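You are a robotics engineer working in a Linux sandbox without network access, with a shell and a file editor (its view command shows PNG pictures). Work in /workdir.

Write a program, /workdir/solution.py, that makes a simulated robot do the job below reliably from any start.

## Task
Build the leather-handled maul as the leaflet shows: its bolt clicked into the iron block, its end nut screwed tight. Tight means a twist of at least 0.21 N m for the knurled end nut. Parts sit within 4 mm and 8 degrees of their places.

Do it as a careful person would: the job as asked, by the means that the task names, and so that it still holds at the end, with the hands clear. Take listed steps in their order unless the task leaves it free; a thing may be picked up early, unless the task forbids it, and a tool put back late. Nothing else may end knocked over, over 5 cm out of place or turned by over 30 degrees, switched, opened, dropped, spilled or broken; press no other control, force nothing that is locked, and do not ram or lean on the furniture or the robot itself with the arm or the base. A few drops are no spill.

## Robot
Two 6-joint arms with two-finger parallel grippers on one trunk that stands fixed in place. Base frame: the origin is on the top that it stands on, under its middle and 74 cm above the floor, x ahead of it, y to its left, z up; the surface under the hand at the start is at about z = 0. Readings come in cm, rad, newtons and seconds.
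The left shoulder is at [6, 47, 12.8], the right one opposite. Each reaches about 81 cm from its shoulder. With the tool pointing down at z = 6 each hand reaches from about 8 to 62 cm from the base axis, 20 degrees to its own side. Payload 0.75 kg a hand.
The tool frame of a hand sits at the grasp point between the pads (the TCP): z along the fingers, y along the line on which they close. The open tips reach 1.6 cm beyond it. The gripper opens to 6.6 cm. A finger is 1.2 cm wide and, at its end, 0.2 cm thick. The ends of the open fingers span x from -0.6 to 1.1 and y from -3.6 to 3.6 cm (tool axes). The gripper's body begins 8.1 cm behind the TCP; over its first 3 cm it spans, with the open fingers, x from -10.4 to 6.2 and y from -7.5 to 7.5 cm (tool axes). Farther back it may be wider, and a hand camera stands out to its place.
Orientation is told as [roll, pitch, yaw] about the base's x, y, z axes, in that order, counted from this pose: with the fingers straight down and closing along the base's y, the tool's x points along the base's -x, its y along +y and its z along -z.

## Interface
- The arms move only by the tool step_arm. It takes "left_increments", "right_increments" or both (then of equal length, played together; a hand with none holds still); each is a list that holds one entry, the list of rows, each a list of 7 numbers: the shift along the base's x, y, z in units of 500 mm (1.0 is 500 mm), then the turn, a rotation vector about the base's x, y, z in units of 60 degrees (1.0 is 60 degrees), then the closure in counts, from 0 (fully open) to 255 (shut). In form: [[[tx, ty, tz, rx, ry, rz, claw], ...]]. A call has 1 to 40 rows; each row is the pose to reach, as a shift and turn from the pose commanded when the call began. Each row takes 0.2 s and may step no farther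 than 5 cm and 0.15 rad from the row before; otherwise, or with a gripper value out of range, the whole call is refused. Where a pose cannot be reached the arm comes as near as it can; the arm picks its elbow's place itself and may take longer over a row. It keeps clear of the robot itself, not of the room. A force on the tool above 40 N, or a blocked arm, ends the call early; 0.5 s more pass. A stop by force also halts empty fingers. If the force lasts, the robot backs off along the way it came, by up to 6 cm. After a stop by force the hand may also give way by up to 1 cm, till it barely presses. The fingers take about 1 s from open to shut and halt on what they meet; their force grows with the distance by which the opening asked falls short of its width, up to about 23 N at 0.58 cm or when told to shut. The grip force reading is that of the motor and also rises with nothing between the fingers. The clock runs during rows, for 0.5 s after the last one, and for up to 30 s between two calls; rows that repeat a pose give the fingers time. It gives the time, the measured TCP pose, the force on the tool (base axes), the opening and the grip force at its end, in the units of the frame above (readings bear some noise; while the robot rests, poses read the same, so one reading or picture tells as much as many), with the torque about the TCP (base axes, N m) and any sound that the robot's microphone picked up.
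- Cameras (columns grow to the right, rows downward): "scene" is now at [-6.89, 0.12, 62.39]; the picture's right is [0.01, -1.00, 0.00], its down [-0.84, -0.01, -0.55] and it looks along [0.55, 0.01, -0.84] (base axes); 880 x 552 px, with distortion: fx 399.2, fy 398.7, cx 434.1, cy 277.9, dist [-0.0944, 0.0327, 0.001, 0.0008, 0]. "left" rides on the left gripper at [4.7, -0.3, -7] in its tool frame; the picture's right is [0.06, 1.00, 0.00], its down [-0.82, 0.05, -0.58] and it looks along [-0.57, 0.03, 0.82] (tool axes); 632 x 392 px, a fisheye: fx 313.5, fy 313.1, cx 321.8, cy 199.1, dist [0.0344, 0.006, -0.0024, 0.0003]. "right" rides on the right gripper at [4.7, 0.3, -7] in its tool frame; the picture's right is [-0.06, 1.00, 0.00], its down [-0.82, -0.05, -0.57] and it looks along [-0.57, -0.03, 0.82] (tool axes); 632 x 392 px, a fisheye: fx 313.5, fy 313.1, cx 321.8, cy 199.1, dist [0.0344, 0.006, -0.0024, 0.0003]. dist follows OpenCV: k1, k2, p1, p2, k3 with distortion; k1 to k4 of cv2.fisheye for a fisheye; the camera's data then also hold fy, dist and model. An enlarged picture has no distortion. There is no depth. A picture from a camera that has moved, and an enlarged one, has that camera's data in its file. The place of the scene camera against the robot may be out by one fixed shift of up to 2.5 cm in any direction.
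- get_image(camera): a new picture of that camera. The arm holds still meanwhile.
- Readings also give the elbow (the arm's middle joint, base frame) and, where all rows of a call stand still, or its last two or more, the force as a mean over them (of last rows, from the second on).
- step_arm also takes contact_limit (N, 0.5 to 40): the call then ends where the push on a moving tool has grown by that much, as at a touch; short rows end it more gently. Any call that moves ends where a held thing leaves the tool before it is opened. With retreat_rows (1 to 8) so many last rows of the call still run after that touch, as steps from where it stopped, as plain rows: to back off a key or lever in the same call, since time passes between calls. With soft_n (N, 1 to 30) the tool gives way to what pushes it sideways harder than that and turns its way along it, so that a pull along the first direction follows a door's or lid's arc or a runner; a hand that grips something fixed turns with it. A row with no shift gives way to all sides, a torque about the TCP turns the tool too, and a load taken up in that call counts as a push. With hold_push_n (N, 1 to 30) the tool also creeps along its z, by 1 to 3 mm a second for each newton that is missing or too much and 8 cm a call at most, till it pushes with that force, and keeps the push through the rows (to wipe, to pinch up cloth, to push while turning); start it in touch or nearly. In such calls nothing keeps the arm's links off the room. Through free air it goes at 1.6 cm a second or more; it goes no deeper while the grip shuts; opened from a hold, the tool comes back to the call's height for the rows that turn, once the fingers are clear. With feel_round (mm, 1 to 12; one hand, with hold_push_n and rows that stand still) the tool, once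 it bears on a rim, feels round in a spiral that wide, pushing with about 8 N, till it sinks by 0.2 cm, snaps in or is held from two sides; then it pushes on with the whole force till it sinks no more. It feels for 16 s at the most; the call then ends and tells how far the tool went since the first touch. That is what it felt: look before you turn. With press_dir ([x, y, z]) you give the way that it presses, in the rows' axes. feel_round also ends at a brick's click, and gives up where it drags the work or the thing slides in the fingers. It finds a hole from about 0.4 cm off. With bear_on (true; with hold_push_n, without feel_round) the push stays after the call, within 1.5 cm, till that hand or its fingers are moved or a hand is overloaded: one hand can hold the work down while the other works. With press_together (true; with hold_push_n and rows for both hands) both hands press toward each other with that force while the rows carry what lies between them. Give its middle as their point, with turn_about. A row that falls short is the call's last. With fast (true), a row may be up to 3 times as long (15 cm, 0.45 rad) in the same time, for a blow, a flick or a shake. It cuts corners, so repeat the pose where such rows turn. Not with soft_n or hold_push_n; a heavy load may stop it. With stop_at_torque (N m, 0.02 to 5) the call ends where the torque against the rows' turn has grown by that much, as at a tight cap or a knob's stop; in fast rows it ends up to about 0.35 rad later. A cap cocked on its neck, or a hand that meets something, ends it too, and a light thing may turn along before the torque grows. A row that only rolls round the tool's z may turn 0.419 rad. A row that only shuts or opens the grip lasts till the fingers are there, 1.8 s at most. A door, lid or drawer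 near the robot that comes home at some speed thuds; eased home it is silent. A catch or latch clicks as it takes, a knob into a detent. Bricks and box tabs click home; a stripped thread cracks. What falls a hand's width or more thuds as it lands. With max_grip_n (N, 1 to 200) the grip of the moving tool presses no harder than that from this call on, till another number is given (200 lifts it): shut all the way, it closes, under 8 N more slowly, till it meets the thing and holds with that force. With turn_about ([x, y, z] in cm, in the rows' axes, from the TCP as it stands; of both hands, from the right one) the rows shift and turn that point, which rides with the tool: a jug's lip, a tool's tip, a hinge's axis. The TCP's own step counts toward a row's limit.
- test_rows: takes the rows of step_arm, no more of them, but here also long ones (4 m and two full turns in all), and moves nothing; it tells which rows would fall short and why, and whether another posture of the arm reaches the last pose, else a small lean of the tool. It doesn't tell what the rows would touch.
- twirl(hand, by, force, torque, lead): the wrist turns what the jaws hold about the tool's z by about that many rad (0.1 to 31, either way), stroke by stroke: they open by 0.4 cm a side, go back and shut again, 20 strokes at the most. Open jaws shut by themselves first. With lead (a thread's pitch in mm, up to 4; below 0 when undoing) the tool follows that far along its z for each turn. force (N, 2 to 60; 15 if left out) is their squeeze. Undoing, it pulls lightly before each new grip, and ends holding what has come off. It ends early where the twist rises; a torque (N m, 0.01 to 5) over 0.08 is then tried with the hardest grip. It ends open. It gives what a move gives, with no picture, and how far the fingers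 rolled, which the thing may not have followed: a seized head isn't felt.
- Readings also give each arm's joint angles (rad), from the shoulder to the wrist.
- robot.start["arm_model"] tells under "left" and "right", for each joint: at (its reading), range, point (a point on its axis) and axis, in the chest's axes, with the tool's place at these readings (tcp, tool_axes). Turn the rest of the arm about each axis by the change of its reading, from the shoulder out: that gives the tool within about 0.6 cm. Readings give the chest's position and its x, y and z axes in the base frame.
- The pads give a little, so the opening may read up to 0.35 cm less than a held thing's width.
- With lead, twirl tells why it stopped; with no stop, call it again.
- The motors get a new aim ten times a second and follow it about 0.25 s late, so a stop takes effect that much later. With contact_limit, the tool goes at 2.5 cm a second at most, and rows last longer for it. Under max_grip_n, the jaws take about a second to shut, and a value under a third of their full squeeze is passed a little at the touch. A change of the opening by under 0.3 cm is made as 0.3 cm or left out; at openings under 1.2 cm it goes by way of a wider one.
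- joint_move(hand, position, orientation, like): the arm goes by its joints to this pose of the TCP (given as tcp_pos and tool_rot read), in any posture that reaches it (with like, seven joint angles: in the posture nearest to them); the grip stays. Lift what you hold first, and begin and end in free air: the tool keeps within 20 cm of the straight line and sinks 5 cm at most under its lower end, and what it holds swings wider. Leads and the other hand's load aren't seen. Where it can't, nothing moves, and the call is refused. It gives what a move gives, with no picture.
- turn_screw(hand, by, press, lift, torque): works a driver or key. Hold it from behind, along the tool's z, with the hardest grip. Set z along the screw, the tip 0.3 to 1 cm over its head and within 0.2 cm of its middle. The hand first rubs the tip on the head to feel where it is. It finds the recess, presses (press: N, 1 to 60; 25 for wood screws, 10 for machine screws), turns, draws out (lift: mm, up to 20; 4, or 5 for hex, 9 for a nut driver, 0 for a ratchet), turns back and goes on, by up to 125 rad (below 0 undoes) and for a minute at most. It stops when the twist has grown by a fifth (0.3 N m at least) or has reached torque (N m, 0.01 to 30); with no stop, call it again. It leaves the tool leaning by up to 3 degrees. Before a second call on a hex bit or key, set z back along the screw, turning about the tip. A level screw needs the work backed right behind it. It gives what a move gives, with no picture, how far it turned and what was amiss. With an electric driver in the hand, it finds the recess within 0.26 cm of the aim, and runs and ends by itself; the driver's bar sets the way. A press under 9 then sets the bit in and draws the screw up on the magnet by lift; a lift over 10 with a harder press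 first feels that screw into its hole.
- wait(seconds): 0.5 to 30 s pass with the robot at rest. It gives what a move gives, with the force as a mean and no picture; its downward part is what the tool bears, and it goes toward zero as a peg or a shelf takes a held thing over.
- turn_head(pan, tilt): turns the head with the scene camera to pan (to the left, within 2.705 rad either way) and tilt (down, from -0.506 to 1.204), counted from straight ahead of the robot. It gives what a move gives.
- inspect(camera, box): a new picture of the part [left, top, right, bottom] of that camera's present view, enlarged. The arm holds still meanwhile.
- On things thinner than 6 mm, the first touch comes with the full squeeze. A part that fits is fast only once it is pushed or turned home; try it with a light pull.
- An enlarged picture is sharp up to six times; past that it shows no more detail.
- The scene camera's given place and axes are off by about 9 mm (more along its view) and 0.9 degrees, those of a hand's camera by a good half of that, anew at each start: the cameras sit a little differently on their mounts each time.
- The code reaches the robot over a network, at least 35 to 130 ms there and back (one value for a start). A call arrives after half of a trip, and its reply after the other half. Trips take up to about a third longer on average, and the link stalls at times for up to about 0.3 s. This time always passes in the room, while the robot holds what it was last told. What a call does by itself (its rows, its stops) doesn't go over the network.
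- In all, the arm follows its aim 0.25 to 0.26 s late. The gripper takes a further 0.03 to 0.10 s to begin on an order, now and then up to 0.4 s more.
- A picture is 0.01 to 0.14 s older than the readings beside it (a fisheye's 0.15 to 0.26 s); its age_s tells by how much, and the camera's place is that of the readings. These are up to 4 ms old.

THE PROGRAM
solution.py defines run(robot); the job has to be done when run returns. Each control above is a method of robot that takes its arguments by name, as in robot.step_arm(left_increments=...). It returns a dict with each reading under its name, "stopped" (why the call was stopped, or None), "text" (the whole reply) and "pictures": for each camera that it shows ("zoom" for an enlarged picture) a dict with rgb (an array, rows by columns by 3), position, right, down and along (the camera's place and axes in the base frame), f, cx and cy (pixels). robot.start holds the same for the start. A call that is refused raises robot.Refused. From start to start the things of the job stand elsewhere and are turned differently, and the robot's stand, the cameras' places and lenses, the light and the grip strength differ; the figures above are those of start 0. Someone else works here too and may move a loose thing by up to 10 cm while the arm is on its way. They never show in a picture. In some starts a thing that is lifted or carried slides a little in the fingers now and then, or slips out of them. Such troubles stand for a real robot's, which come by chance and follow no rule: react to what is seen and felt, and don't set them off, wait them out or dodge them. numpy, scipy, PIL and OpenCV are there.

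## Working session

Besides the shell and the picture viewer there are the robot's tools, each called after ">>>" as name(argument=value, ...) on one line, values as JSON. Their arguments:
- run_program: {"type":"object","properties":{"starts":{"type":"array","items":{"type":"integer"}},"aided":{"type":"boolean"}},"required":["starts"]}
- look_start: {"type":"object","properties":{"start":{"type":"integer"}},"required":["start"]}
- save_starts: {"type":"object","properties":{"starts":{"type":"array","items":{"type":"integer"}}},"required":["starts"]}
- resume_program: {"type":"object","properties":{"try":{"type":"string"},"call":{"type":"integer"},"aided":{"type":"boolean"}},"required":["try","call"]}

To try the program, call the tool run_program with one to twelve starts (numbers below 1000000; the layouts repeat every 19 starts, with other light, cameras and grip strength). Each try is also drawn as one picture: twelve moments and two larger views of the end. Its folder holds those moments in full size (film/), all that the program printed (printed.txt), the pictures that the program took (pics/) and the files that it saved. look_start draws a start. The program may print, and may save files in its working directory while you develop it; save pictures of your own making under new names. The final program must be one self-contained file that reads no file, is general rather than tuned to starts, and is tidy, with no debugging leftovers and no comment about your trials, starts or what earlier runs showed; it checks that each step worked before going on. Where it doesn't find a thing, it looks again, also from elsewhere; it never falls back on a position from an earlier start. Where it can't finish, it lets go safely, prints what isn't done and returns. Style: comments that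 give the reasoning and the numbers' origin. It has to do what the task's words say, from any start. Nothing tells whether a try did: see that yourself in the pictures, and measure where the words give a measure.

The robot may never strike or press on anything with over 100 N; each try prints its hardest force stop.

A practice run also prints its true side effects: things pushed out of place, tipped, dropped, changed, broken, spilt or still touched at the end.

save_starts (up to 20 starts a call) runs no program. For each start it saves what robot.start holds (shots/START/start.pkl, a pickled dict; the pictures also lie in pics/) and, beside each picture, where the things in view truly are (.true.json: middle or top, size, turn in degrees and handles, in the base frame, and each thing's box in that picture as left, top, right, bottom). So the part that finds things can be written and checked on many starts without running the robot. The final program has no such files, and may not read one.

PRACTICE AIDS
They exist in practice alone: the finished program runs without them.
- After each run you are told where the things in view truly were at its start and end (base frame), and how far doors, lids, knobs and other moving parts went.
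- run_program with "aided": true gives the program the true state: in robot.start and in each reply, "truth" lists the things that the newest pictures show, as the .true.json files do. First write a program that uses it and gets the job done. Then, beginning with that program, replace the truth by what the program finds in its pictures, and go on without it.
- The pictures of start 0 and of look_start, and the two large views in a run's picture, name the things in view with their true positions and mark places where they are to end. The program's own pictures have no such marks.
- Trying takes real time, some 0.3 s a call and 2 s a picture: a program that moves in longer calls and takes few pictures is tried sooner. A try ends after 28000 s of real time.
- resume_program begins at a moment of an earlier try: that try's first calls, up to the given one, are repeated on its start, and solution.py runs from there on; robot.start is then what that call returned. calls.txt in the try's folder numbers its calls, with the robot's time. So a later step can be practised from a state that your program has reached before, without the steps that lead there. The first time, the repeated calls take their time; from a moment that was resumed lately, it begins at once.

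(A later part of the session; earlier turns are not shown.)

```bash
cd /workdir && wc -l src/* && sed -n 1,420p src/70_job.py
```

```text
    14 src/00_head.py
    91 src/10_geometry.py
   120 src/20_shapes.py
   195 src/30_vision.py
   286 src/40_arm.py
   181 src/50_parts.py
   165 src/55_survey.py
   159 src/60_room.py
   895 src/70_job.py
     9 src/80_run.py
    81 src/90_dev.py
  2196 total
# ------------------------------------------------------------ moving, looking

# What the head looks at: first where the arms work best, then the rest of what they reach.
HEAD_SPOTS = (31, 0), (28, -27), (28, 27), (6, -24), (6, 24), (17, 0), (42, -24), (42, 24), (26, -46), (26, 46)


class Bench:
    """The two arms at the bench: moving about, finding things and taking them."""

    def __init__(self, robot):
        self.robot = robot
        self.arms = {}
        for side in ('left', 'right'):
            self.arms[side] = Arm(robot, side, self.arms)
        self.room = Room(self.arms)
        self.calibration = Calibration(self.arms)
        self.to_do = [BOLT, *STACK, NUT]
        self.maul = None
        self.head_error = np.zeros(3)  # where the hands find a thing less where the head does
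        self.holder, self.held, self.in_hand = None, None, np.eye(4)  # the arm, the thing, its pose in the tool
        self.watcher = None
        self.first_views = {}  # the head's, by the spot that they show
        self.lost = {}  # for each kind of which a part has fallen or gone, where that last was
        self.blanks = []  # each kind and place at which a hand has looked in vain
        self.vacated = []  # the poses from which standing parts were taken
        self.attempt = 0  # how often the present step has gone wrong
        self.shyness = 0.0  # cm more to keep from the robot's body, after an arm has fallen short

    def other(self, arm):
        return next(other for other in self.arms.values() if other is not arm)

    def nearest_first(self, place):
        return sorted(self.arms.values(), key=lambda arm: np.linalg.norm(place - arm.shoulder))

    # -- moving

    def check(self, arm, reply):
        """Raises if the part has left the fingers or the move was stopped."""
        if arm is self.holder and arm.opening < 2 * self.held.kind.radius - 0.7:
            self.let_go(arm)
            self.lost[self.held.kind] = apply(arm.pose, FINGER_END)
            raise Trouble('the %s slipped out of the fingers' % self.held.kind.name)
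        if reply['stopped']:
            self.shyness += 0.4 * ('fell short' in reply['stopped'])
            raise Trouble(reply['stopped'])
        return reply

    def go(self, arm, pose, opening=None):
        """Takes the hand to a pose by a free way."""
        if not arm.anchored:
            arm.anchor()
        goal = arm.solve(pose)
        path = None if goal is None else self.room.route(arm, goal)
        if path is None:
            raise Trouble('no free way for the %s arm' % arm.side)
        if arm is self.watcher:
            self.watcher = None
        return self.check(arm, arm.follow(path, opening=opening))

    def slide(self, arm, pose, speed=1.5, about=None, **options):
        """Takes the hand straight to a pose nearby."""
        path = arm.line(pose, about=about)
        if path is None:
            raise Trouble('the %s arm cannot reach' % arm.side)
        return self.check(arm, arm.follow(path, speed, **options))

    def park(self, arm):
        """High up and to its own side, where the hand hides nothing from the head."""
        place = arm.shoulder * (1, 0.62, 0) + (16, 0, 31)
        if np.linalg.norm(arm.pose[:3, 3] - place) > 4:
            self.go(arm, frame(place, hand_axes(arm.bearing(place) / 2, 0.1)))

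    def rise(self, arm, to):
        """Lifts a hand to a height, drawing it in if it is stretched out."""
        inward = unit((arm.shoulder - arm.pose[:3, 3]) * (1, 1, 0))
        for by in (0, 2, 4, 8):
            path = arm.line(moved(arm.pose, max(0, to - arm.pose[2, 3]) * UP + by * inward))
            if path is not None:
                return self.check(arm, arm.follow(path))

    def withdraw(self, arm, by):
        """Draws an open hand back from what stood between its fingers."""
        path = arm.line(moved(arm.pose, -by * unit(arm.pose[:3, 2] * (1, 1, 0.5))))
        if path is not None:
            arm.follow(path, 2.0)

    def camera_on(self, arm, target, heading, tilt, distance, off_axis=0.38):
        """The tool's pose with the target `distance` from the camera, `off_axis` rad from the tool's z."""
        axes = hand_axes(heading, tilt)
        local = arm.mount[:3, 3] + distance * np.array([-np.sin(off_axis), 0, np.cos(off_axis)])
        return frame(target - axes @ local, axes)

    def work_heading(self, arm, aside=0.5):
        """Half a radian off the arm's own line keeps its wrist bent all the way down the bolt."""
        bearing = arm.bearing(self.maul.place)
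        return bearing - aside * np.sign(bearing)

    # -- looking

    def head_view(self, spot):
        """An enlarged view from the head of some 60 by 45 cm of the table."""
        wide = View(self.robot.start['pictures']['scene'])
        sight = (*spot, 0) - wide.eye
        self.robot.turn_head(pan=float(np.arctan2(sight[1], sight[0])),
                             tilt=float(min(1.2, np.arctan2(-sight[2], np.hypot(sight[0], sight[1])))))
        half = np.minimum(wide.focal * (0.42, 0.263), wide.centre - 20)
        box = [int(v) for v in (*(wide.centre - half), *(wide.centre + half))]
        picture = self.robot.inspect(camera='scene', box=box)['pictures']['zoom']
        return View(picture, moved(camera_pose(picture), self.head_error))

    def open_to(self, view, place):
        """Whether a place is within reach, and not one where the view shows the maul."""
        return np.hypot(*place[:2]) < 62 and place[0] < 52 and not (self.maul and self.maul.hides(view.eye, place))

    def choose(self, found, wanted):
        """Of things that may be there, each with its score, the likeliest that make up the wanted kinds."""
        def doubt(entry):
            return -entry[0] + 0.15 * sum(kind is entry[1].kind and np.linalg.norm((place - entry[1].middle)[:2]) < 3
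                                          for kind, place in self.blanks)

        best = []
        for score, thing in sorted(found, key=doubt):
            if (sum(other.kind is thing.kind for _, other in best) < wanted.count(thing.kind)
                    and not any(thing.overlaps(other) for _, other in best)):
                best.append((-doubt((score, thing)), thing))
        return best

    def look_for_lost(self, kind, view, earlier, known):
        """Where a part may have fallen: where the view has changed, and best near where it was lost."""
        changes = changes_in(view, earlier)

        def allowed(place):
            return (sample(changes, view.project(place)[None, None])[0, 0] > 0.5 and self.open_to(view, place)
                    and all(np.linalg.norm((place - thing.middle)[:2]) > thing.kind.radius for thing in known))

        found = []
        for _, fit in fallen_in(view, kind, allowed):
            thing = Thing(kind, fit.pose, False)
            doubt = 0.04 * len(found) + 0.003 * np.linalg.norm((thing.middle - self.lost[kind])[:2])
            doubt += 0.25 * (thing.middle[0] > self.room.clear_to)  # it may be one of the leaflet's drawings
            if len(found) < 4 and not any(thing.overlaps(other) for _, other in found):
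                found.append((fit.support - doubt, thing))
        note('lost', kind.name, [(round(float(s), 2), t.middle.round(1).tolist(), round(np.degrees(lean_of(t.pose)))) for s, t in found])
        return found

    def survey(self):
        """Finds the block and the parts that are still to go on, with the head."""
        for arm in self.arms.values():
            self.park(arm)
        fresh = {} if self.first_views else {spot: self.head_view(spot) for spot in HEAD_SPOTS}
        self.first_views.update(fresh)
        wanted = [BLOCK] + self.to_do[self.holder is not None:]
        found = []
        for count, spot in enumerate(HEAD_SPOTS, 1):
            view = fresh.get(spot) or self.head_view(spot)
            found += [(score, thing) for score, thing in things_in(view, self.maul)
                      if thing.kind is BLOCK or self.open_to(view, thing.place)]
            for kind in [kind for kind in self.lost if kind in wanted]:
                known = [thing for score, thing in self.choose(found, wanted)
                         if score > 0.62 and thing.kind not in (kind, BLOCK)]
                found += self.look_for_lost(kind, view, self.first_views[spot], known)
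            sure = sum(score > 0.6 or thing.kind is BLOCK for score, thing in self.choose(found, wanted))
            if sure == len(wanted) and (count >= 3 or not self.lost):
                break
        # Failing all else, a part may be where it last was, or behind the maul: a hand will look there.
        guesses = [(0.45, thing.kind, thing.middle) for thing in self.room.things if thing is not self.maul]
        for kind, place in self.lost.items():
            behind = self.maul.place + 9 * unit((self.maul.place - view.eye) * (1, 1, 0))
            guesses += [(0.45, kind, place), (0.4, kind, behind)]
        found += [(score, Thing(kind, frame(place * (1, 1, 0)), False)) for score, kind, place in guesses]
        best = self.choose(found, wanted)
        note('survey', [(t.kind.name[:5], round(float(s), 2), t.place.round(1).tolist()) + ('lying',) * (not t.standing) for s, t in best])
        block = next((thing for _, thing in best if thing.kind is BLOCK), self.maul)
        if block is None:
            raise Trouble('the iron block is not to be seen')
        self.maul = self.maul or Maul(block.pose)
        # The head is good to 2 cm; within that, the hands know better.
        if np.linalg.norm(block.place - self.maul.place) > 2.5:
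            self.maul.pose = block.pose
        self.room.things = [self.maul, *(thing for _, thing in best if thing.kind is not BLOCK)]
        for score, thing in best:
            if thing.standing and score > 0.6:
                self.room.widen(thing)
        self.room.widen(self.maul)

    def examine(self, thing):
        """Looks from above for a part that may lie any way; gives it as found."""
        def near(place):
            return np.linalg.norm((place - thing.middle)[:2]) < 4.5 + 0.35 * thing.kind.height

        arm, looks, best = self.nearest_first(thing.place)[0], [], None
        self.park(self.other(arm))
        sides = [(-0.8, 0.2), (0.9, 0.3), (0, 0), (0, 0.45), (2.2, 0.2), (-2.2, 0.2), (0.5, 0.7), (-0.5, 0.7),
                 (1.6, 0.1), (-1.6, 0.1)]
        for aside, tilt in np.roll(sides, -(self.attempt // 3), 0):
            poses = [self.camera_on(arm, thing.middle, arm.bearing(thing.place) + aside, tilt, distance, 0.5)
                     for distance in (21, 25)]
            pose = next((pose for pose in poses if self.room.allows(arm, pose, 2.5)), None)
            if pose is None or len(looks) == 4 or best and best.support > 0.6:
                continue
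            self.go(arm, pose, FULL_OPENING)
            view = arm.look([thing.middle], 7.3 + 0.1 * thing.kind.height)
            fits = fallen_in(view, thing.kind, near, arm.fingers(0.1))
            looks.append([(merit, fit, view.eye) for merit, fit in fits[:12]])
            best = seen_twice(thing.kind, looks)
            note('examine', thing.kind.name, [(round(float(m), 1), round(float(f.support), 2), f.pose[:3, 3].round(1).tolist(), round(np.degrees(lean_of(f.pose)))) for m, f, p in looks[-1][:1]], best and (round(float(best.support), 2), best.pose[:3, 3].round(1).tolist(), round(np.degrees(lean_of(best.pose)))), truth(self.robot, thing.kind.name.split()[0 if thing.kind.shape is RING else -1] + (' l' if thing.kind.shape is RING else '')))
        found = best and Thing(thing.kind, best.pose, False)
        if found and best.support > 0.6:  # a tray's corner or a drawing on the leaflet gets up to 0.55
            self.blanks.pop()
        elif not found or best.support < 0.48 or found.middle[0] > self.room.clear_to:
            raise Trouble('the %s is not where it seemed to be' % thing.kind.name)
        return found

    def see(self, arm, thing, reach, landmark=False):
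        """Looks for a thing within `reach` of where it is believed; gives the view if it is there."""
        view = arm.look(thing.points(), 0.7 * reach + 0.6)
        lean = 0.06 if reach > 2 else 0.02
        fit = find(view, thing.shape, thing.pose, [reach] * 3 + [lean, lean, 1e-3 if thing.standing else lean], reach,
                   min(reach, 1.5), arm.fingers(0.1), (24, 12, 6, 3, 2.5) if thing.kind is BLOCK else (12, 6, 3, 2.5))
        note('see', thing.kind.name, fit.support, difference(thing.pose, fit.pose)[:3], 'z', fit.pose[2, 3] - thing.floor, 'lean', np.degrees(lean_of(fit.pose)))
        if fit.support < 0.4:
            return None
        if thing.standing:
            self.calibration.add(arm, fit, thing.floor, landmark)
            fit.pose[:3, :3] = thing.pose[:3, :3]
        elif thing.kind is BOLT:  # too thin for its size to tell how far off it is
            sight = unit(fit.pose[:3, 3] - view.eye)
            fit.pose[:3, 3] += sight * (sight @ (thing.place - fit.pose[:3, 3]))
        thing.pose, view.pose = fit.pose, arm.pose @ arm.mount
        return view

    def see_block(self, arm, looks, landmark=False):
        """Looks at the block and its socket from several sides; gives the number of good looks."""
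        seen = 0
        for aside, tilt, distance in ((0, 0.35, 24), (0.8, 0.6, 19), (0.5, 0.3, 28), (-0.6, 0.5, 27), (-0.7, 0.7, 19),
                                      (0.3, 0.6, 22), (-0.3, 0.45, 21)):
            poses = [self.camera_on(arm, self.maul.place + 2 * UP, self.work_heading(arm, aside), tilt + more, distance)
                     for more in (0, 0.15, 0.3)]
            pose = next((pose for pose in poses if self.room.allows(arm, pose, 3)), None)
            if pose is None or seen == looks:
                continue
            self.go(arm, pose, FULL_OPENING)
            view = self.see(arm, self.maul, 4.5 if seen < 2 else 2.0, landmark)
            if view is not None:
                seen += 1
            if view is not None and not self.maul.parts:
                starts = [self.maul.pose @ frame(axes=rotation(yaw * UP)) for yaw in np.arange(6) * np.pi / 18]
                fit = max((Fit(view, hexagon(SOCKET_FLATS, BOSS_TOP), start, [0.04] * 3 + [0.003, 0.003, 0.15],
                               arm.fingers(0.1)) for start in starts), key=lambda fit: fit.support)
                note('socket', fit.support, np.degrees(wrap(yaw_of(fit.pose), np.pi / 3)))
                self.maul.pose = frame(self.maul.place, rotation(yaw_of(fit.pose) * UP))
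        return seen

    def block_by_head(self, spot):
        """Where the head sees the block, with the hands out of its way."""
        for arm in self.arms.values():
            self.park(arm)
        for _, thing in things_in(self.head_view(spot), self.maul):
            if thing.kind is BLOCK:
                return thing.place
        raise Trouble('the iron block is not to be seen')

    def calibrate(self):
        """Finds where each hand truly is, and by how much the head is out; for that the block has to stay put."""
        self.calibration.forget_landmark()
        spot = tuple(self.maul.place[:2])
        by_head = self.block_by_head(spot)
        self.maul.place[:] = by_head
        for arm in self.nearest_first(self.maul.place)[::-1]:
            self.park(self.other(arm))
            if self.see_block(arm, 5, landmark=True) < 3:
                raise Trouble('the %s hand does not find the block' % arm.side)
            note('offsets', arm.side, np.degrees(arm.offsets), self.maul.place)
        shift = np.linalg.norm(self.block_by_head(spot) - by_head)
        note('block by head', by_head, shift)
        if shift > 0.5:  # two looks from the head agree within 2 mm
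            raise Trouble('the block has been moved')
        change = (self.maul.place - by_head) * (1, 1, 0)
        self.head_error = self.head_error + change
        for thing in self.room.things:
            if thing is not self.maul:
                thing.place[:] += change

    # -- taking

    def awkwardness(self, arm, grasp, thing):
        """Of a pose with the fingers round a thing, with the way in and out; infinite if it cannot be taken."""
        joints = arm.solve(grasp)
        if joints is None:
            return np.inf
        paths = [arm.line(moved(grasp, shift), joints) for shift in (-6 * grasp[:3, 2], 7 * UP)]
        if any(path is None for path in paths):
            return np.inf
        path = np.vstack(paths)
        gaps = self.room.gaps(arm, path, thing.kind.opening, [thing], floor=-10).min(0)
        room, own = min(gaps[0] + 1.3, *gaps[1:-1]), gaps[-1] - self.shyness
        if room < 0.4 or gaps[0] < 0.15 or own < 0.8:
            return np.inf
        slack = np.minimum(path - arm.limits[0], arm.limits[1] - path).min()
        return (2 * max(0, 2 - room) + 2.5 * max(0, 2.8 - own)  # little room, for an arm that strays by 1 cm
                + 5 * max(0, 0.6 - path[:, 4].min()) + 4 * max(0, 0.2 - slack)  # a straight wrist, a joint at its end
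                + 0.5 * abs(wrap(heading_of(grasp) - self.work_heading(arm)))  # a long way round to the bolt
                + 0.3 * np.abs(path[:, 3]).max())

    def plan_grasp(self, arm, thing):
        """The heading and lean with which the arm takes a thing most easily; None if it cannot.

        A part that has fallen is taken so that it can go straight on the bolt,
        the hand leaning more there. One that is upside down has to be turned over
        first, and one at the arm's foot, which only a hand that leans back reaches, moved away.
        """
        kind, plans = thing.kind, []
        tilts = list(zip(kind.tilts, (0, 2, 4)))
        if not thing.standing:
            tilts += zip(np.radians([55, 62, 70]), (1, 1.5, 2.5))
        if not thing.standing and kind is not BOLT:
            tilts += zip(np.radians([78, -12, -6, 105, 120, 135, 150]), (4, 18, 18, 20, 21, 22, 23))
        for end_up in [thing] + [thing.reversed()] * (kind.reversible and not thing.standing):
            for tilt, penalty in tilts:
                for heading in np.radians(np.arange(0, 360, 4)):
                    grasp = end_up.grasp(heading, tilt)
                    slant = abs(grasp[2, 1])
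                    if grasp[2, 2] < -0.5 and slant < 0.4:  # the fingers point down, and the jaws are about level
                        cost = penalty + 8 * slant + self.awkwardness(arm, grasp, thing)
                        plans.append((cost, heading, tilt, end_up.pose))
        cost, heading, tilt, thing.pose = min(plans, key=lambda plan: plan[0], default=(np.inf, 0, 0, thing.pose))
        note('plan', arm.side, thing.kind.name, cost, np.degrees(wrap(heading - arm.bearing(thing.place))), np.degrees(tilt))
        return (heading, tilt) if cost < np.inf else None

    def watch(self, arm):
        """Sets a hand where its camera has the whole bolt in view, about square to the other's."""
        if arm is self.watcher:
            return
        self.park(self.other(arm))
        heading = self.work_heading(self.other(arm))
        poses = [self.camera_on(arm, self.maul.place + 13 * UP, heading - apart * np.sign(heading), tilt, 25, 0.6)
                 for apart in np.roll((1.85, 1.6, 2.1), -(self.attempt // 2)) for tilt in (0.55, 0.75)]
        self.go(arm, next((pose for pose in poses if self.room.allows(arm, pose, 3)), poses[0]), FULL_OPENING)
        self.watcher = arm

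    def fetch(self, kind):
        """Takes a part of that kind; after trouble, a hand first has a good look at it."""
        def room_for(thing):
            return min(26, *(np.linalg.norm(thing.place - arm.shoulder) for arm in self.arms.values()))

        # Of two alike, first one that has fallen, else the one that is less cramped by an arm's foot.
        things = sorted((thing for thing in self.room.things if thing.kind is kind),
                        key=lambda thing: (thing.standing, -room_for(thing)))
        for thing in things:
            self.blanks.append((kind, thing.middle))  # till a hand has it, or has seen it clearly
            if self.attempt or not thing.standing:
                self.lost.setdefault(kind, thing.middle)
                index, thing = self.room.things.index(thing), self.examine(thing)
                self.room.things[index] = thing
                self.room.widen(thing)
            if self.reach_for(thing):
                return
            self.make_room(thing)
        self.lost.setdefault(kind, self.maul.place)
        raise Trouble('no %s can be reached' % kind.name)

    def reach_for(self, thing):
        """Takes a thing with the nearer hand that can, the other one watching the bolt; tells whether one can."""
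        for arm in self.nearest_first(thing.place):
            self.watch(self.other(arm))
            plan = self.plan_grasp(arm, thing)
            if plan is not None:
                self.take(arm, thing, plan)
                return True
        return False

    def free(self, kind, poses):
        """Those of the poses at which a part would stand with room for a finger all round."""
        return [pose for pose in poses if all(Thing(kind, pose).gap_to(other) > 1.5 for other in self.room.things)]

    def make_room(self, thing):
        """Sets a part that leaves no room for a finger beside a thing to where another has stood."""
        for part in sorted(self.room.things, key=thing.gap_to):
            if part.standing and part not in (thing, self.maul) and thing.gap_to(part) < 2.5:
                free = self.free(part.kind, self.vacated)
                if free and self.reach_for(part):
                    part.pose = min(free, key=lambda pose: np.linalg.norm(pose[:3, 3] - part.place))
                    self.put_back(self.holder)
                    raise Trouble('the %s was in the way' % part.kind.name)

    def take(self, arm, thing, plan):
        """Closes in on a thing, looking from 6 and from 3 cm, then grips and lifts it."""
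        kind = thing.kind

        def short_of_grasp(by):
            grasp = thing.grasp(*plan)
            return moved(grasp, -by * grasp[:3, 2])

        for _ in range(3):  # the plan was made for where the head saw the thing
            cost = self.awkwardness(arm, thing.grasp(*plan), thing)
            self.go(arm, short_of_grasp(6), FULL_OPENING)
            if self.see(arm, thing, 3.0 if thing.standing else 1.0) is None:
                raise Trouble('the %s is not where it was' % kind.name)
            if self.awkwardness(arm, thing.grasp(*plan), thing) < cost + 1.5:
                break
            plan = self.plan_grasp(arm, thing)
            if plan is None:
                raise Trouble('the %s is out of reach' % kind.name)
        self.slide(arm, short_of_grasp(3.0))
        if self.see(arm, thing, 0.8) is None:
            raise Trouble('the %s is not where it was' % kind.name)
        self.slide(arm, short_of_grasp(0), 1.0, opening=kind.opening)
        self.in_hand = np.linalg.inv(arm.pose) @ thing.pose
        note('miss', difference(short_of_grasp(0), arm.pose)[:3])
        arm.grip(0)
        note('took', kind.name, np.degrees(plan), 'gap', arm.opening, 'squeeze', self.robot.last[arm.side + '_finger_force'])
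        if not -0.5 < arm.opening - 2 * kind.radius < 0.3:  # the pads give by up to 0.35 cm
            raise Trouble('the fingers missed the %s' % kind.name)
        self.holder, self.held = arm, thing
        self.room.things.remove(thing)
        self.lost.pop(kind, None)
        self.blanks = []
        if thing.standing and kind is not BOLT:
            self.vacated.append(thing.pose)
        heights = np.arange(kind.radius / 2, kind.height, max(kind.radius, 1.5))
```

```bash
cd /workdir && sed -n 420,900p src/70_job.py
```

```text
        heights = np.arange(kind.radius / 2, kind.height, max(kind.radius, 1.5))
        arm.load = np.c_[apply(self.in_hand, np.outer(heights, UP)), np.full(len(heights), kind.radius)]
        self.lift(arm)
        if plan[1] < 0:  # to the table between the arm's foot and the mast, where the trays don't reach
            thing.pose = self.free(kind, [frame(arm.shoulder * (1, 0.55, 0)), *self.vacated])[0]
        if not 0 < plan[1] < np.pi / 2:
            self.put_back(arm)
            raise Trouble('the %s had to be set down for a better hold' % kind.name)

    def lift(self, arm):
        """Lifts the held part. A tall one may slide far down and yet stay in the fingers.
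        The hand then goes back with its grip eased, so that the part's stand pushes it up again."""
        grasp, in_hand = arm.pose, self.in_hand
        self.slide(arm, moved(grasp, 7 * UP), 1.0)
        for _ in range(2):
            if self.held.kind.height < 3 or self.find_in_hand(arm):
                return
            print('The %s has slid in the fingers.' % self.held.kind.name)
            self.in_hand = in_hand
            try:
                self.slide(arm, grasp, 0.6, touching=True, max_grip_n=5)  # enough for the 300 g of the core
            finally:
                arm.grip(0, max_grip_n=200)
            note('pushed back', difference(grasp, arm.pose)[:3], self.robot.last[arm.side + '_wrist_force'], self.robot.last[arm.side + '_finger_force'])
            self.slide(arm, moved(grasp, 7 * UP), 1.0)

    def find_in_hand(self, arm):
        """Finds the held thing anew, and tells whether that is sure. It may have slid by up to 1 cm,
        or swung about the line between the fingertips."""
        kind, pose, fits = self.held.kind, arm.pose @ self.in_hand, []
        view = arm.look(apply(pose, [0 * UP, min(kind.height, 5) * UP]), 1.2 + max(kind.radius, 1))
        for swing in (0, -0.1, 0.1, -0.22, 0.22, -0.38, 0.38):
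            swung = moved(pose, turn=swing * arm.pose[:3, 1], about=apply(arm.pose, TIP_CORNER))
            fits += [find(view, Group(*kind.in_hand), swung @ frame(axes=rotation(yaw * UP)),
                          [0.6] * 3 + [0.06, 0.06, 0.2], 0.9, 0.9, arm.fingers(0.08), (12, 6, 3, 2.5))
                     for yaw in np.arange(4 if kind is BOLT else 1) * np.pi / 12]
            fit = max(fits, key=lambda fit: fit.support)
            if fit.support > 0.6:
                break
        # The bolt's shank fits anywhere along its length, so it is the head that counts.
        support = Fit(view, kind.in_hand[0], fit.pose, [0.03] * 3 + [0.01] * 3, arm.fingers(0.08), [2.5]).support
        note('in hand', fit.support, support, len(fits), difference(pose, fit.pose)[:3], np.degrees(difference(pose, fit.pose)[3:]))
        if support > (0.45 if kind is BOLT else 0.35):
            self.in_hand = np.linalg.inv(arm.pose) @ fit.pose
        return support > 0.57

    def put_back(self, arm):
        """Lets the held part down where it was taken from, as upright and as low as the hand can bring it."""
        thing, plans = self.held, []
        corners = apply(self.in_hand, thing.kind.bare.corners())
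        ground, hand = thing.kind.ground(thing.pose), hand_balls(thing.kind.opening)
        least = np.where(hand[:, 3], TRAY_RIM + 0.3, ground + 0.1) + hand[:, 3]  # only the fingers go under a rim
        for tilt in np.radians([-6, 30, 38, 45, 55, 65, 75, 85, 95]):
            for heading in np.radians(np.arange(0, 360, 15)):
                pose = frame(axes=hand_axes(heading, tilt))
                pose[:2, 3] = (thing.middle - apply(pose, corners.mean(0)))[:2]
                pose[2, 3] = ground + 0.1 - apply(pose, corners)[:, 2].min()
                drop = max(0, (least - apply(pose, hand[:, :3])[:, 2]).max())
                pose, lean = moved(pose, drop * UP), lean_of(pose @ self.in_hand)
                # A flat part falls back on its underside from up to about 1 rad.
                plans.append((5 * lean + 40 * max(0, lean - 0.9) + drop + self.awkwardness(arm, pose, thing), pose))
        cost, pose = min(plans, key=lambda plan: plan[0])
        note('put back', cost, pose[:3, 3], np.degrees(lean_of(pose @ self.in_hand)))
        if cost == np.inf:
            raise Trouble('there is no room to put the %s down' % thing.kind.name)
        self.go(arm, moved(pose, 7 * UP))
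        with suppress(Trouble):  # a part that has slid in the fingers lands early, and is let go there
            self.slide(arm, pose, 1.0, touching=True, contact_limit=20)
        self.let_go(arm)
        self.lost[thing.kind] = thing.middle
        self.slide(arm, moved(arm.pose, -6 * pose[:3, 2]))

    def let_go(self, arm):
        self.holder, arm.load = None, np.empty((0, 4))
        arm.grip(self.held.kind.opening)


# ------------------------------------------------------------------- building


class Job(Bench):
    """The leaflet's steps, one part after another."""

    def __init__(self, robot):
        super().__init__(robot)
        self.axis = {}  # for each arm, the foot of the bolt's axis where that arm finds it
        self.threading = None  # the arm that has brought the next part to the bolt
        self.gap = 0.0  # under the nut
        self.twist = 0.0  # the most that the nut has taken

    def set_axis(self):
        self.axis = {side: frame(self.maul.place * (1, 1, 0), rotation(yaw_of(self.maul.pose) * UP))
                     for side in self.arms}

    # -- poses on the bolt's axis

    def on_axis(self, arm, height, heading=None, keyed=False):
        """The tool's pose that has the held thing on the axis, its underside at `height`."""
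        axis = self.axis[arm.side]
        yaw = yaw_of(np.linalg.inv(axis) @ arm.pose @ self.in_hand)
        if keyed:
            yaw -= wrap(yaw, np.pi / 3)
        part = axis @ frame(height * UP, rotation(yaw * UP))
        pose = part @ np.linalg.inv(self.in_hand)
        return pose if heading is None else moved(pose, turn=wrap(heading - heading_of(pose)) * UP, about=part[:3, 3])

    def height(self, arm):
        return (np.linalg.inv(self.axis[arm.side]) @ arm.pose @ self.in_hand)[2, 3]

    def lowest(self, foot):
        """How far down the bolt the hand can take a part: leaning by under 53 degrees, it has its
        housing in the bolt's way, which begins 9 cm (with room to spare) behind the fingertips."""
        upright = -self.in_hand[2, 2]  # the cosine of the hand's lean
        return foot if upright < 0.6 else max(foot, BOLT_TOP - 9 / upright)

    def hover(self, arm, top, bottom, headings):
        """Takes the held thing over the axis, at the first heading that lets it go straight down."""
        for heading in headings:
            pose = self.on_axis(arm, top, heading)
            joints = arm.solve(pose)
            path = None if joints is None else arm.line(self.on_axis(arm, bottom, heading), joints)
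            if path is not None and path[:, 4].min() > 0.3:
                gaps = self.room.gaps(arm, path, without=[self.maul], floor=0).min(0)
                if gaps.min() > 0.3 and gaps[-1] > 2.5:
                    return self.go(arm, pose)
        raise Trouble('the %s arm does not reach the bolt' % arm.side)

    # -- measuring

    def sight(self, arm, fixed, level, reach):
        """The held thing's pose against the fixed one, whose frame is on the axis at `level`; None if unseen.

        A camera is sharp across its sight and dull along it, so both hands'
        are used. The watching hand's own place is uncertain, but it is out by
        the same for both things.
        """
        axis = self.axis[arm.side]
        guesses = [arm.pose @ self.in_hand, frame(apply(axis, level * UP), rotation(yaw_of(axis) * UP))]
        # Unknown: a shift and turn each for the held thing, the fixed one and the watching camera.
        spread = np.r_[[1.0] * 3, [0.1] * 3, [1.0] * 3, 0.006, 0.006, 0.1, [0.3] * 3, [0.008] * 3]
        information, pull, found = np.diag(spread ** -2.0), np.zeros(18), []
        # The bare bolt shows its height to 2.5 mm at best: one turn of its thread looks like the next,
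        # and its tip like the part's edge. The calibration, which has its foot at 0, is good to 1.2 mm.
        bare = level == BOLT_TOP and self.maul.top < level - 3
        information[8, 8] += bare / 0.12 ** 2
        pull[8] -= bare / 0.12 ** 2 * axis[2, 3]
        for camera in (arm, self.other(arm)):
            apart = apply(self.axis[camera.side], level * UP) - guesses[1][:3, 3]
            poses = [moved(guess, apart) for guess in guesses]
            view = camera.look([poses[0][:3, 3] + 1.5 * UP, poses[1][:3, 3] - 1.5 * UP], 1.8 + reach)
            solids = [(corners + apart, margin) for corners, margin in arm.fingers(0.08 if camera is arm else 0.2)]
            for k, shapes in enumerate((self.held.kind.in_hand, fixed)):
                slack = [reach] * 3 + ([0.05, 0.05, 0.1] if k == 0 else [0.01, 0.01, 0.03])
                fit = find(view, Group(*shapes), poses[k], slack, reach, reach, solids, (10, 5, 3, 2.5))
                solids = solids + [(apply(fit.pose, shape.corners()), 0.05) for shape in shapes if k == 0]
                found.append(fit.support)
                if fit.support < 0.35:
                    continue
                # Blur widens or narrows an outline. That reads as 1 % of a part's distance,
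                # and leaves next to nothing known of the thin bolt's.
                along = np.r_[(0.01, 0.25)[k] * (poses[k][:3, 3] - view.eye), 0, 0, 0]
                noise = np.diag([1e-4, 1e-4, 0.25 ** 2 if bare and k == 1 else 1e-4] + [2e-5] * 3)
                weight = np.linalg.inv(fit.covariance + np.outer(along, along) + noise)
                rows = np.zeros((6, 18))
                rows[:, 6 * k:6 * k + 6], rows[:, 12:] = np.eye(6), np.eye(6) * (camera is not arm)
                information += rows.T @ weight @ rows
                pull += rows.T @ weight @ difference(poses[k], fit.pose)
        change = np.linalg.solve(information, pull).reshape(3, 6)
        part, post = (moved(guess, step[:3], step[3:]) for guess, step in zip(guesses, change))
        self.in_hand = np.linalg.inv(arm.pose) @ part
        self.axis[arm.side] = post @ frame(-level * UP)
        self.axis[self.other(arm).side] = moved(self.axis[arm.side], apart + change[2, :3])
        relative = np.linalg.inv(post) @ part
        note('sight', np.array(found), 'rel', relative[:3, 3], 'lean', np.degrees(relative[:2, 2]).round(1), 'yaw', np.degrees(wrap(yaw_of(relative), np.pi / 3)).round(1), 'hand', self.in_hand[:3, 3], 'post', post[:3, 3])
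        return relative if sorted(found)[1] >= 0.35 else None  # shiny parts can be lost to one camera

    def seated(self, kind):
        """Whether the watching hand finds the next part in its place on the bolt."""
        foot, camera = self.maul.seat(kind) + self.gap, self.other(self.threading)
        self.watch(camera)
        pose = frame(apply(self.axis[camera.side], foot * UP))
        view = camera.look([pose[:3, 3] - UP, pose[:3, 3] + (kind.height + 1) * UP], kind.radius + 0.7)
        fit = find(view, kind.shape, pose, [0.3, 0.3, 0.7, 0.01, 0.01, 1e-3], 0.7, 0.5,
                   self.threading.fingers(0.3), (8, 4, 2.5))
        note('seat', kind.name, fit.support, difference(pose, fit.pose)[:3], truth(self.robot, kind.name.split()[0 if kind.shape is RING else -1] + (' l' if kind.shape is RING else ''), self.maul.place))
        return fit.support > 0.35 and abs(fit.pose[2, 3] - foot) < 0.6

    # -- putting on

    def enter(self, arm, fixed, level, depth, play, nudges, keyed=False):
        """Lines the held thing up within `play` over the fixed one, and lowers it `depth` into or onto it.

        The arm stops about 1 mm off its aim. So a thing that lands on the rim
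        is slid toward the middle, with each of the forces `nudges` in turn.
        """
        for _ in range(5):
            reach, unseen = 0.8, 0
            for look in range(7):
                relative = self.sight(arm, fixed, level, reach)
                if relative is None:
                    reach, unseen = reach + 0.6, unseen + 1
                    if unseen == 3:
                        raise Trouble('the %s and its place are not both to be seen' % self.held.kind.name)
                    self.find_in_hand(arm)
                elif relative[2, 3] < 1.0 and np.hypot(*relative[:2, 3]) < play * (1 + look / 4):
                    break
                else:
                    reach = 0.3
                # It also stops up to 3 mm higher or lower than it should.
                self.slide(arm, self.on_axis(arm, level + (1.5 if relative is None else 0.5), keyed=keyed), 0.5)
            inward = np.zeros(3)
            for nudge in (0, *nudges):
                self.slide(arm, self.on_axis(arm, level - max(depth, 0.6), keyed=keyed), 0.25,
                           touching=True, push=nudge * inward)
                relative = self.sight(arm, fixed, level, 0.4)
                if self.height(arm) < level - depth / 2 and (relative is None or np.hypot(*relative[:2, 3]) < 3 * play):
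                    return
                note('BLOCKED')
                if relative is None or np.hypot(*relative[:2, 3]) > 0.4:
                    break
                inward = -unit(self.axis[arm.side][:3, :3] @ relative[:3, 3] * (1, 1, 0))
            self.slide(arm, moved(arm.pose, (level + 0.8 - self.height(arm)) * UP), 0.5)
        raise Trouble('the %s does not go on' % self.held.kind.name)

    def set_bolt(self, arm):
        """Sets the held bolt's head into the socket, and presses till the catch is heard."""
        fixed = [IRON.raised(-BOSS_TOP), BOSS.raised(-BOSS_TOP), hexagon(SOCKET_FLATS, 0)]
        if not self.find_in_hand(arm) and self.attempt > 1:
            self.put_back(arm)
            raise Trouble('the bolt has shifted in the fingers')
        # Of the six ways in which the head fits, the one that suits the arm.
        headings = heading_of(self.on_axis(arm, BOSS_TOP, keyed=True)) + np.arange(6) * np.pi / 3
        self.hover(arm, BOSS_TOP + 1.8, SOCKET_FLOOR - 1,
                   sorted(headings, key=lambda heading: abs(wrap(heading - self.work_heading(arm)))))
        self.enter(arm, fixed, BOSS_TOP, 0.8, 0.07, (2, 3, 4, 4), keyed=True)
        arm.clicked = False
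        self.slide(arm, self.on_axis(arm, SOCKET_FLOOR + 0.1, keyed=True), 0.3, touching=True)
        # The catch takes some 17 N. If the fingers slide down the shank, they come to bear on the head.
        for push in (8, 14, 20, 24, 28, 28):
            if not arm.clicked:
                self.slide(arm, arm.pose, touching=True, push=-push * UP)
                note('push', push, arm.clicked, self.height(arm), truth(self.robot, 'bolt'))
        self.slide(arm, arm.pose, touching=True)
        if not arm.clicked:
            raise Trouble('the bolt does not click')
        self.let_go(arm)
        self.withdraw(arm, 4.5)

    def onto_bolt(self, arm, bottom, depth, headings):
        """Gets the held part `depth` over the bolt's tip, at a heading that lets it go on down to `bottom`."""
        self.hover(arm, BOLT_TOP + 2.2, bottom, headings)
        self.find_in_hand(arm)
        play = 0.35 if self.held.kind is NYLON else 0.07  # its bore is the core's size
        self.enter(arm, self.maul.post(BOLT_TOP), BOLT_TOP, depth, play, (0, 0.7, 1))  # 3 N would tip the block

    def thread(self, arm, kind):
        """Takes the held part down the bolt as far as the hand can, and lets it go."""
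        foot = self.maul.seat(kind)
        self.onto_bolt(arm, self.lowest(foot), 1.0,
                       [self.work_heading(arm, aside) for aside in (0.5, 0.65, 0.35, 0.8, 0.2, -0.4, 0)])
        if kind is NYLON:
            self.slide(arm, self.on_axis(arm, foot + CORE.height + 0.7), 1.5)
            self.enter(arm, [CORE.shape.raised(-CORE.height)], foot + CORE.height, 1.0, 0.1, (0, 1, 2))
        self.slide(arm, self.on_axis(arm, self.lowest(foot)), 1.0, touching=True)
        note('lowered', self.height(arm) - foot, arm.opening)
        self.let_go(arm)
        self.withdraw(arm, kind.radius + 4)

    # -- the nut

    def swing(self, arm, height, aside, **options):
        """Turns the hand about the bolt, to `aside` from the arm's own line."""
        pose = self.on_axis(arm, height, arm.bearing(self.maul.place) + aside)
        self.slide(arm, pose, 3.0, about=apply(arm.pose, self.in_hand[:3, 3]), **options)

    def can_swing(self, arm, half):
        headings = arm.bearing(self.maul.place) + (half + 0.1) * np.array([-1, 0, 1])
        height = self.maul.top + self.gap + 1.0 + 0.4 * self.attempt  # up there, the arm is about at full stretch
        return all(arm.solve(self.on_axis(arm, height, heading)) is not None for heading in headings)

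    def start_nut(self, arm):
        """Sets the nut on the thread and, lightly pressed down, turns it on."""
        height, bearing = BOLT_TOP - LEAD_IN, arm.bearing(self.maul.place)
        first = max(self.work_heading(arm), bearing)  # it is turned clockwise from there
        self.gap = height - self.maul.top
        self.onto_bolt(arm, height, LEAD_IN, first + np.array([0, 0.15, -0.15, 0.3, 0.5]))
        start = wrap(heading_of(arm.pose) - bearing)
        reached = [aside for aside in np.arange(-0.95, start, 0.15)
                   if arm.line(self.on_axis(arm, height, bearing + aside - 0.1), about=self.maul.place) is not None]
        end = min(reached, default=start)
        self.swing(arm, height, end, touching=True, push=-3 * UP)
        note('nut', start, end, truth(self.robot, 'nut'), truth(self.robot, 'iron'))
        self.swing(arm, height, end, touching=True)
        self.let_go(arm)
        self.withdraw(arm, 5)

    def steep_grip(self, half):
        """Chooses the arm and the least lean for strokes of `half` either way, and gives the arm.

        The fingertips' edges have to lie square across the nut. With the
        fingers' faces on it, their taper would pull the maul over as they slip.
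        """
        for tilt in np.radians(np.arange(0, 41, 4)):
            axes = hand_axes(0, tilt)
            self.in_hand = np.linalg.inv(frame(0.8 * UP - axes @ FINGER_END, axes))
            for arm in self.nearest_first(self.maul.place):
                if self.can_swing(arm, half):
                    note('steep', arm.side, np.degrees(tilt))
                    return arm
        raise Trouble('no arm reaches the nut')

    def over_nut(self, arm):
        """A pose with the fingertips clear over the nut; the hand leans more if it has to, to get that high."""
        pose = self.on_axis(arm, self.maul.top + self.gap + 3, arm.bearing(self.maul.place))
        poses = [moved(pose, turn=-more * pose[:3, 1], about=apply(pose, FINGER_END)) for more in (0, 0.1, 0.2, 0.35)]
        return next((pose for pose in poses if arm.solve(pose) is not None), poses[-1])

    def find_nut(self, arm, reach):
        """Finds the top of the maul from above, and the gap under the nut."""
        level = self.maul.top
        pose = frame(apply(self.axis[arm.side], level * UP))
        view = arm.look([pose[:3, 3] - UP, pose[:3, 3] + 2.5 * UP], 2 + reach)
        fits = [(find(view, Group(*self.maul.post(level)[:-1], NUT.shape.raised(gap)), pose,
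                      [reach] * 3 + [0.01, 0.01, 1e-3], reach, reach, arm.fingers(0.08), (10, 5, 3, 2.5)), gap)
                for gap in np.unique(np.maximum(self.gap + np.array([-0.07, 0, 0.07]), 0))]
        fit, gap = max(fits, key=lambda entry: entry[0].support)
        note('nut seen', [round(float(f.support), 2) for f, _ in fits], 'gap', gap, difference(pose, fit.pose)[:3], truth(self.robot, 'nut'))
        if fit.support < 0.3:
            raise Trouble('the nut is not to be seen on the bolt')
        self.axis[arm.side], self.gap = frame(fit.pose[:3, 3] - level * UP), gap

    def felt_twist(self, arm):
        """The twist on the nut, from the last joint's torque less that joint's own friction."""
        return -(arm.torque @ arm.pose[:3, 2]) / -arm.pose[2, 2] - WRIST_FRICTION

    def screw(self, half, steps, finished):
        """Turns the nut on in strokes of `half` either way till finished(twists); gives each stroke's twist."""
        arm = self.steep_grip(half)
        self.park(self.other(arm))
        self.go(arm, self.over_nut(arm), 5.0)
        self.find_nut(arm, 1.0 + 0.3 * self.attempt)
        self.slide(arm, self.on_axis(arm, self.maul.top + self.gap + 0.3), 1.0)
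        twists = []
        while not finished(twists):
            self.swing(arm, self.maul.top + self.gap, half)
            self.find_nut(arm, 0.4)
            height = self.maul.top + self.gap
            off = (np.linalg.inv(self.axis[arm.side]) @ arm.pose @ self.in_hand)[:3, 3] - height * UP
            if np.hypot(*off[:2]) > 0.2 or abs(off[2]) > 0.35:
                self.swing(arm, height, half)
            arm.grip(0)
            if abs(arm.opening - 2 * NUT.radius) > 0.4:
                raise Trouble('the fingers missed the nut')
            self.gap, felt = max(0, self.gap - PITCH * half / np.pi), []
            for aside in np.linspace(half, -half, steps + 1)[1:]:
                self.swing(arm, self.maul.top + self.gap, aside, touching=True)
                felt.append(self.felt_twist(arm))
                if felt[-1] > 1.6 * TIGHT:  # at twice that twist, the block would turn on the table
                    break
            twists.append(max(felt))
            note('stroke', 'off', off, 'felt', np.array(felt), [(t[1]) for n in ('nut', 'pommel', 'iron') for t in truth(self.robot, n)], self.robot.last[arm.side + '_finger_force'])
            arm.grip(4.6)
        self.slide(arm, self.over_nut(arm), about=apply(arm.pose, FINGER_END))
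        return twists

    def tighten(self):
        """Runs the nut down in long strokes, then tightens it in short ones, feeling the twist as it goes.

        The 7 mm of thread take 15 long strokes. A twist of 0.13 N m is more than a free nut ever reads.
        """
        if self.gap > 0.01:
            self.screw(0.95, 1, lambda twists: len(twists) > 24 or self.gap < 0.01 or max(twists, default=0) > 0.13)
        checkpoint(self, 'rundown')

        def tight(twists):
            """Three strokes with 0.05 N m to spare, which the reading may be out by; or all that the grip gives."""
            return np.sum(np.array(twists) > 1.25 * TIGHT) >= 3 or np.sum(np.array(twists) > 0.13) >= 6

        self.twist = max(self.screw(0.6, 8, lambda twists: len(twists) > 12 or tight(twists)))
        if self.twist < TIGHT or self.gap > 0.15:
            raise Trouble('the nut has taken %.2f N m, %.1f mm over the pommel' % (self.twist, 10 * self.gap))

    # -- the whole

    def get_clear(self):
        """Takes the hands away from the work; a held part is lifted off the bolt."""
        for arm in self.arms.values():
            if arm is self.holder:
                self.rise(arm, arm.pose[2, 3] + (5 if BOLT in self.to_do else max(0, BOLT_TOP + 2 - self.height(arm))))
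            elif arm is not self.watcher and arm.pose[2, 3] < 27:
                arm.grip(FULL_OPENING)
                self.withdraw(arm, 6)

    def recover(self):
        """Looks round again after trouble: anything may have been moved."""
        self.get_clear()
        new_hold = self.attempt % 4 == 0 and BOLT not in self.to_do  # may do better, where three tries have failed
        if self.holder and (new_hold or self.held.kind is not self.to_do[0]):
            self.put_back(self.holder)
        self.survey()
        if self.axis:
            free = self.other(self.holder) if self.holder else self.nearest_first(self.maul.place)[0]
            if self.see_block(free, 2):
                self.set_axis()

    def persist(self, step, remedy):
        """Runs a step, and after any trouble the remedy and the step again; tells whether it came off."""
        for self.attempt in range(8):
            try:
                if self.attempt:
                    remedy()
                step()
                return True
            except Exception as trouble:  # a refused call or a fit that breaks down is met in the same way
                print('Trouble: %s.' % trouble)
                note('TROUBLE', trouble, '' if isinstance(trouble, Trouble) else __import__('traceback').format_exc())
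        return False

    def prepare(self):
        """Finds the cameras on the hands, the things on the table, and the hands' errors."""
        for arm in self.arms.values():
            if not arm.mounted:
                arm.find_mount(self.robot.get_image(camera=arm.side)['pictures'][arm.side])
        if self.maul is None:
            self.survey()
        self.calibrate()
        self.set_axis()
        checkpoint(self, 'cal')

    def wake(self):
        for arm in self.arms.values():
            arm.find_mount(self.robot.start['pictures'][arm.side])
            self.rise(arm, 28)  # over all that may stand on the table

    def put_on(self, kind):
        """Fetches a part, unless a hand still has it, puts it on and checks its place."""
        if self.holder is None:
            self.fetch(kind)
        arm = self.holder
        self.watch(self.other(arm))
        if kind is BOLT:
            return self.set_bolt(arm)
        self.threading = arm
        if kind is NUT:
            self.start_nut(arm)
        else:
            self.thread(arm, kind)
        if not self.seated(kind):
            self.lost[kind] = self.maul.place  # so that its twin is not taken in its stead
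            raise Trouble('the %s is not in its place' % kind.name)

    def fit_next(self):
        kind = self.to_do[0]
        # A part that left the fingers on the bolt may have slid down to its place.
        if self.holder or not self.threading or not self.seated(kind):
            self.put_on(kind)
        self.lost.pop(kind, None)
        if kind is NUT:
            self.tighten()
        self.maul.add(kind)
        self.to_do, self.threading = self.to_do[1:], None
        checkpoint(self, 'left%02d' % len(self.to_do))

    def put_away(self):
        if self.holder:
            self.put_back(self.holder)
        for arm in self.arms.values():
            self.park(arm)

    def build(self):
        going = self.axis or self.persist(self.wake, self.get_clear) and self.persist(self.prepare, self.recover)
        while going and self.to_do:
            going = self.persist(self.fit_next, self.recover)
        if self.to_do:
            self.persist(self.get_clear, self.get_clear)
        self.persist(self.put_away, self.get_clear)
```

```bash
cd /workdir && cat xa.py build.py tmp/drift.py nn.sh; cat src/80_run.py
```

```text
def experiment(robot):
    job = restore(robot, *CK) if 'CK' in globals() else Job(robot)
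    job.build()
    print('left', len(job.to_do), 'twist %.2f' % job.twist)
import sys,glob,os,re
src=''.join(open(f).read() for f in sorted(glob.glob('src/[0-8]*.py')))
if len(sys.argv)>1:
    src+=open('src/90_dev.py').read()+open(sys.argv[1]).read()
    if len(sys.argv)>2:
        f=glob.glob(sys.argv[2])[-1]; n=int(f[:-4].split('_')[-1]); src+='\nCK=(%r,%d)\n'%(open(f).read(),n); print('resume call',n,f)
else:
    src=re.sub(r'(?m)^ *(note|checkpoint)\(.*\n','',src)
    assert not re.search(r'\b(note|checkpoint|truth)\b',src)
open('solution.py','w').write(src.rstrip()+'\n'); compile(src,'solution.py','exec')
import glob,re,sys,numpy as np,collections
D=collections.defaultdict(list); out=[]
for f in sorted(sum([glob.glob('/workdir/runs/%s*/notes.txt'%p) for p in sys.argv[1:]],[])):
    seq=[];kind=None;blocked=0
    for l in open(f):
        m=re.search(r'sight \[([^\]]*)\] rel \[([^\]]*)\].* post \[([^\]]*)\]',l)
        if m:
            z=float(m.group(3).split()[2]); rel=[float(x) for x in m.group(2).split()]
            if z>20: seq.append((z,rel[2],np.hypot(*rel[:2])))
        elif 'BLOCKED' in l and seq: blocked+=1; out.append((f.split('/')[3],kind,'blocked rel z',seq[-1][1],'drift',round(seq[-1][0]-seq[0][0],2),'xy',round(seq[-1][2],2)))
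        elif ' took ' in l or 'END' in l:
            if len(seq)>1: D[kind].append((seq[0][0],seq[-2][0]-seq[0][0],seq[-1][0]-seq[0][0],seq[-1][1],seq[-1][1]+seq[-1][0]-seq[0][0],seq[-1][2],blocked))
            if len(seq)>1 and abs(seq[0][0]-22.7)>.25: out.append((f.split('/')[3],kind,[round(s[0],2) for s in seq],seq[0][1]))
            seq=[];blocked=0
            if ' took ' in l: kind=l.split('took ')[1].split(' [')[0]
np.set_printoptions(precision=2,suppress=True,linewidth=200)
print('first z | drift before last | drift last | final rel z | same vs first z | xy   (min, median, max)')
for k,v in D.items():
    v=np.array(v); print('%-12s'%k,len(v),' '.join(str(np.percentile(v[:,i],[0,50,100])) for i in range(6)),int(v[:,6].sum()))
for o in out[:40]: print(o)
#!/bin/bash
grep -v -E '  find|moved' runs/$1*/notes.txt | sed 's/np.True_/1/g; s/np.False_/0/g; s/^runs.//; s/.notes.txt//' | cut -c1-${2:-200}


def run(robot):
    job = Job(robot)
    job.build()
    if job.to_do:
        print('Not done. Still to be fitted: %s.' % ', '.join(kind.name for kind in job.to_do))
    else:
        print('The maul is built, and its nut has taken %.2f N m.' % job.twist)
```

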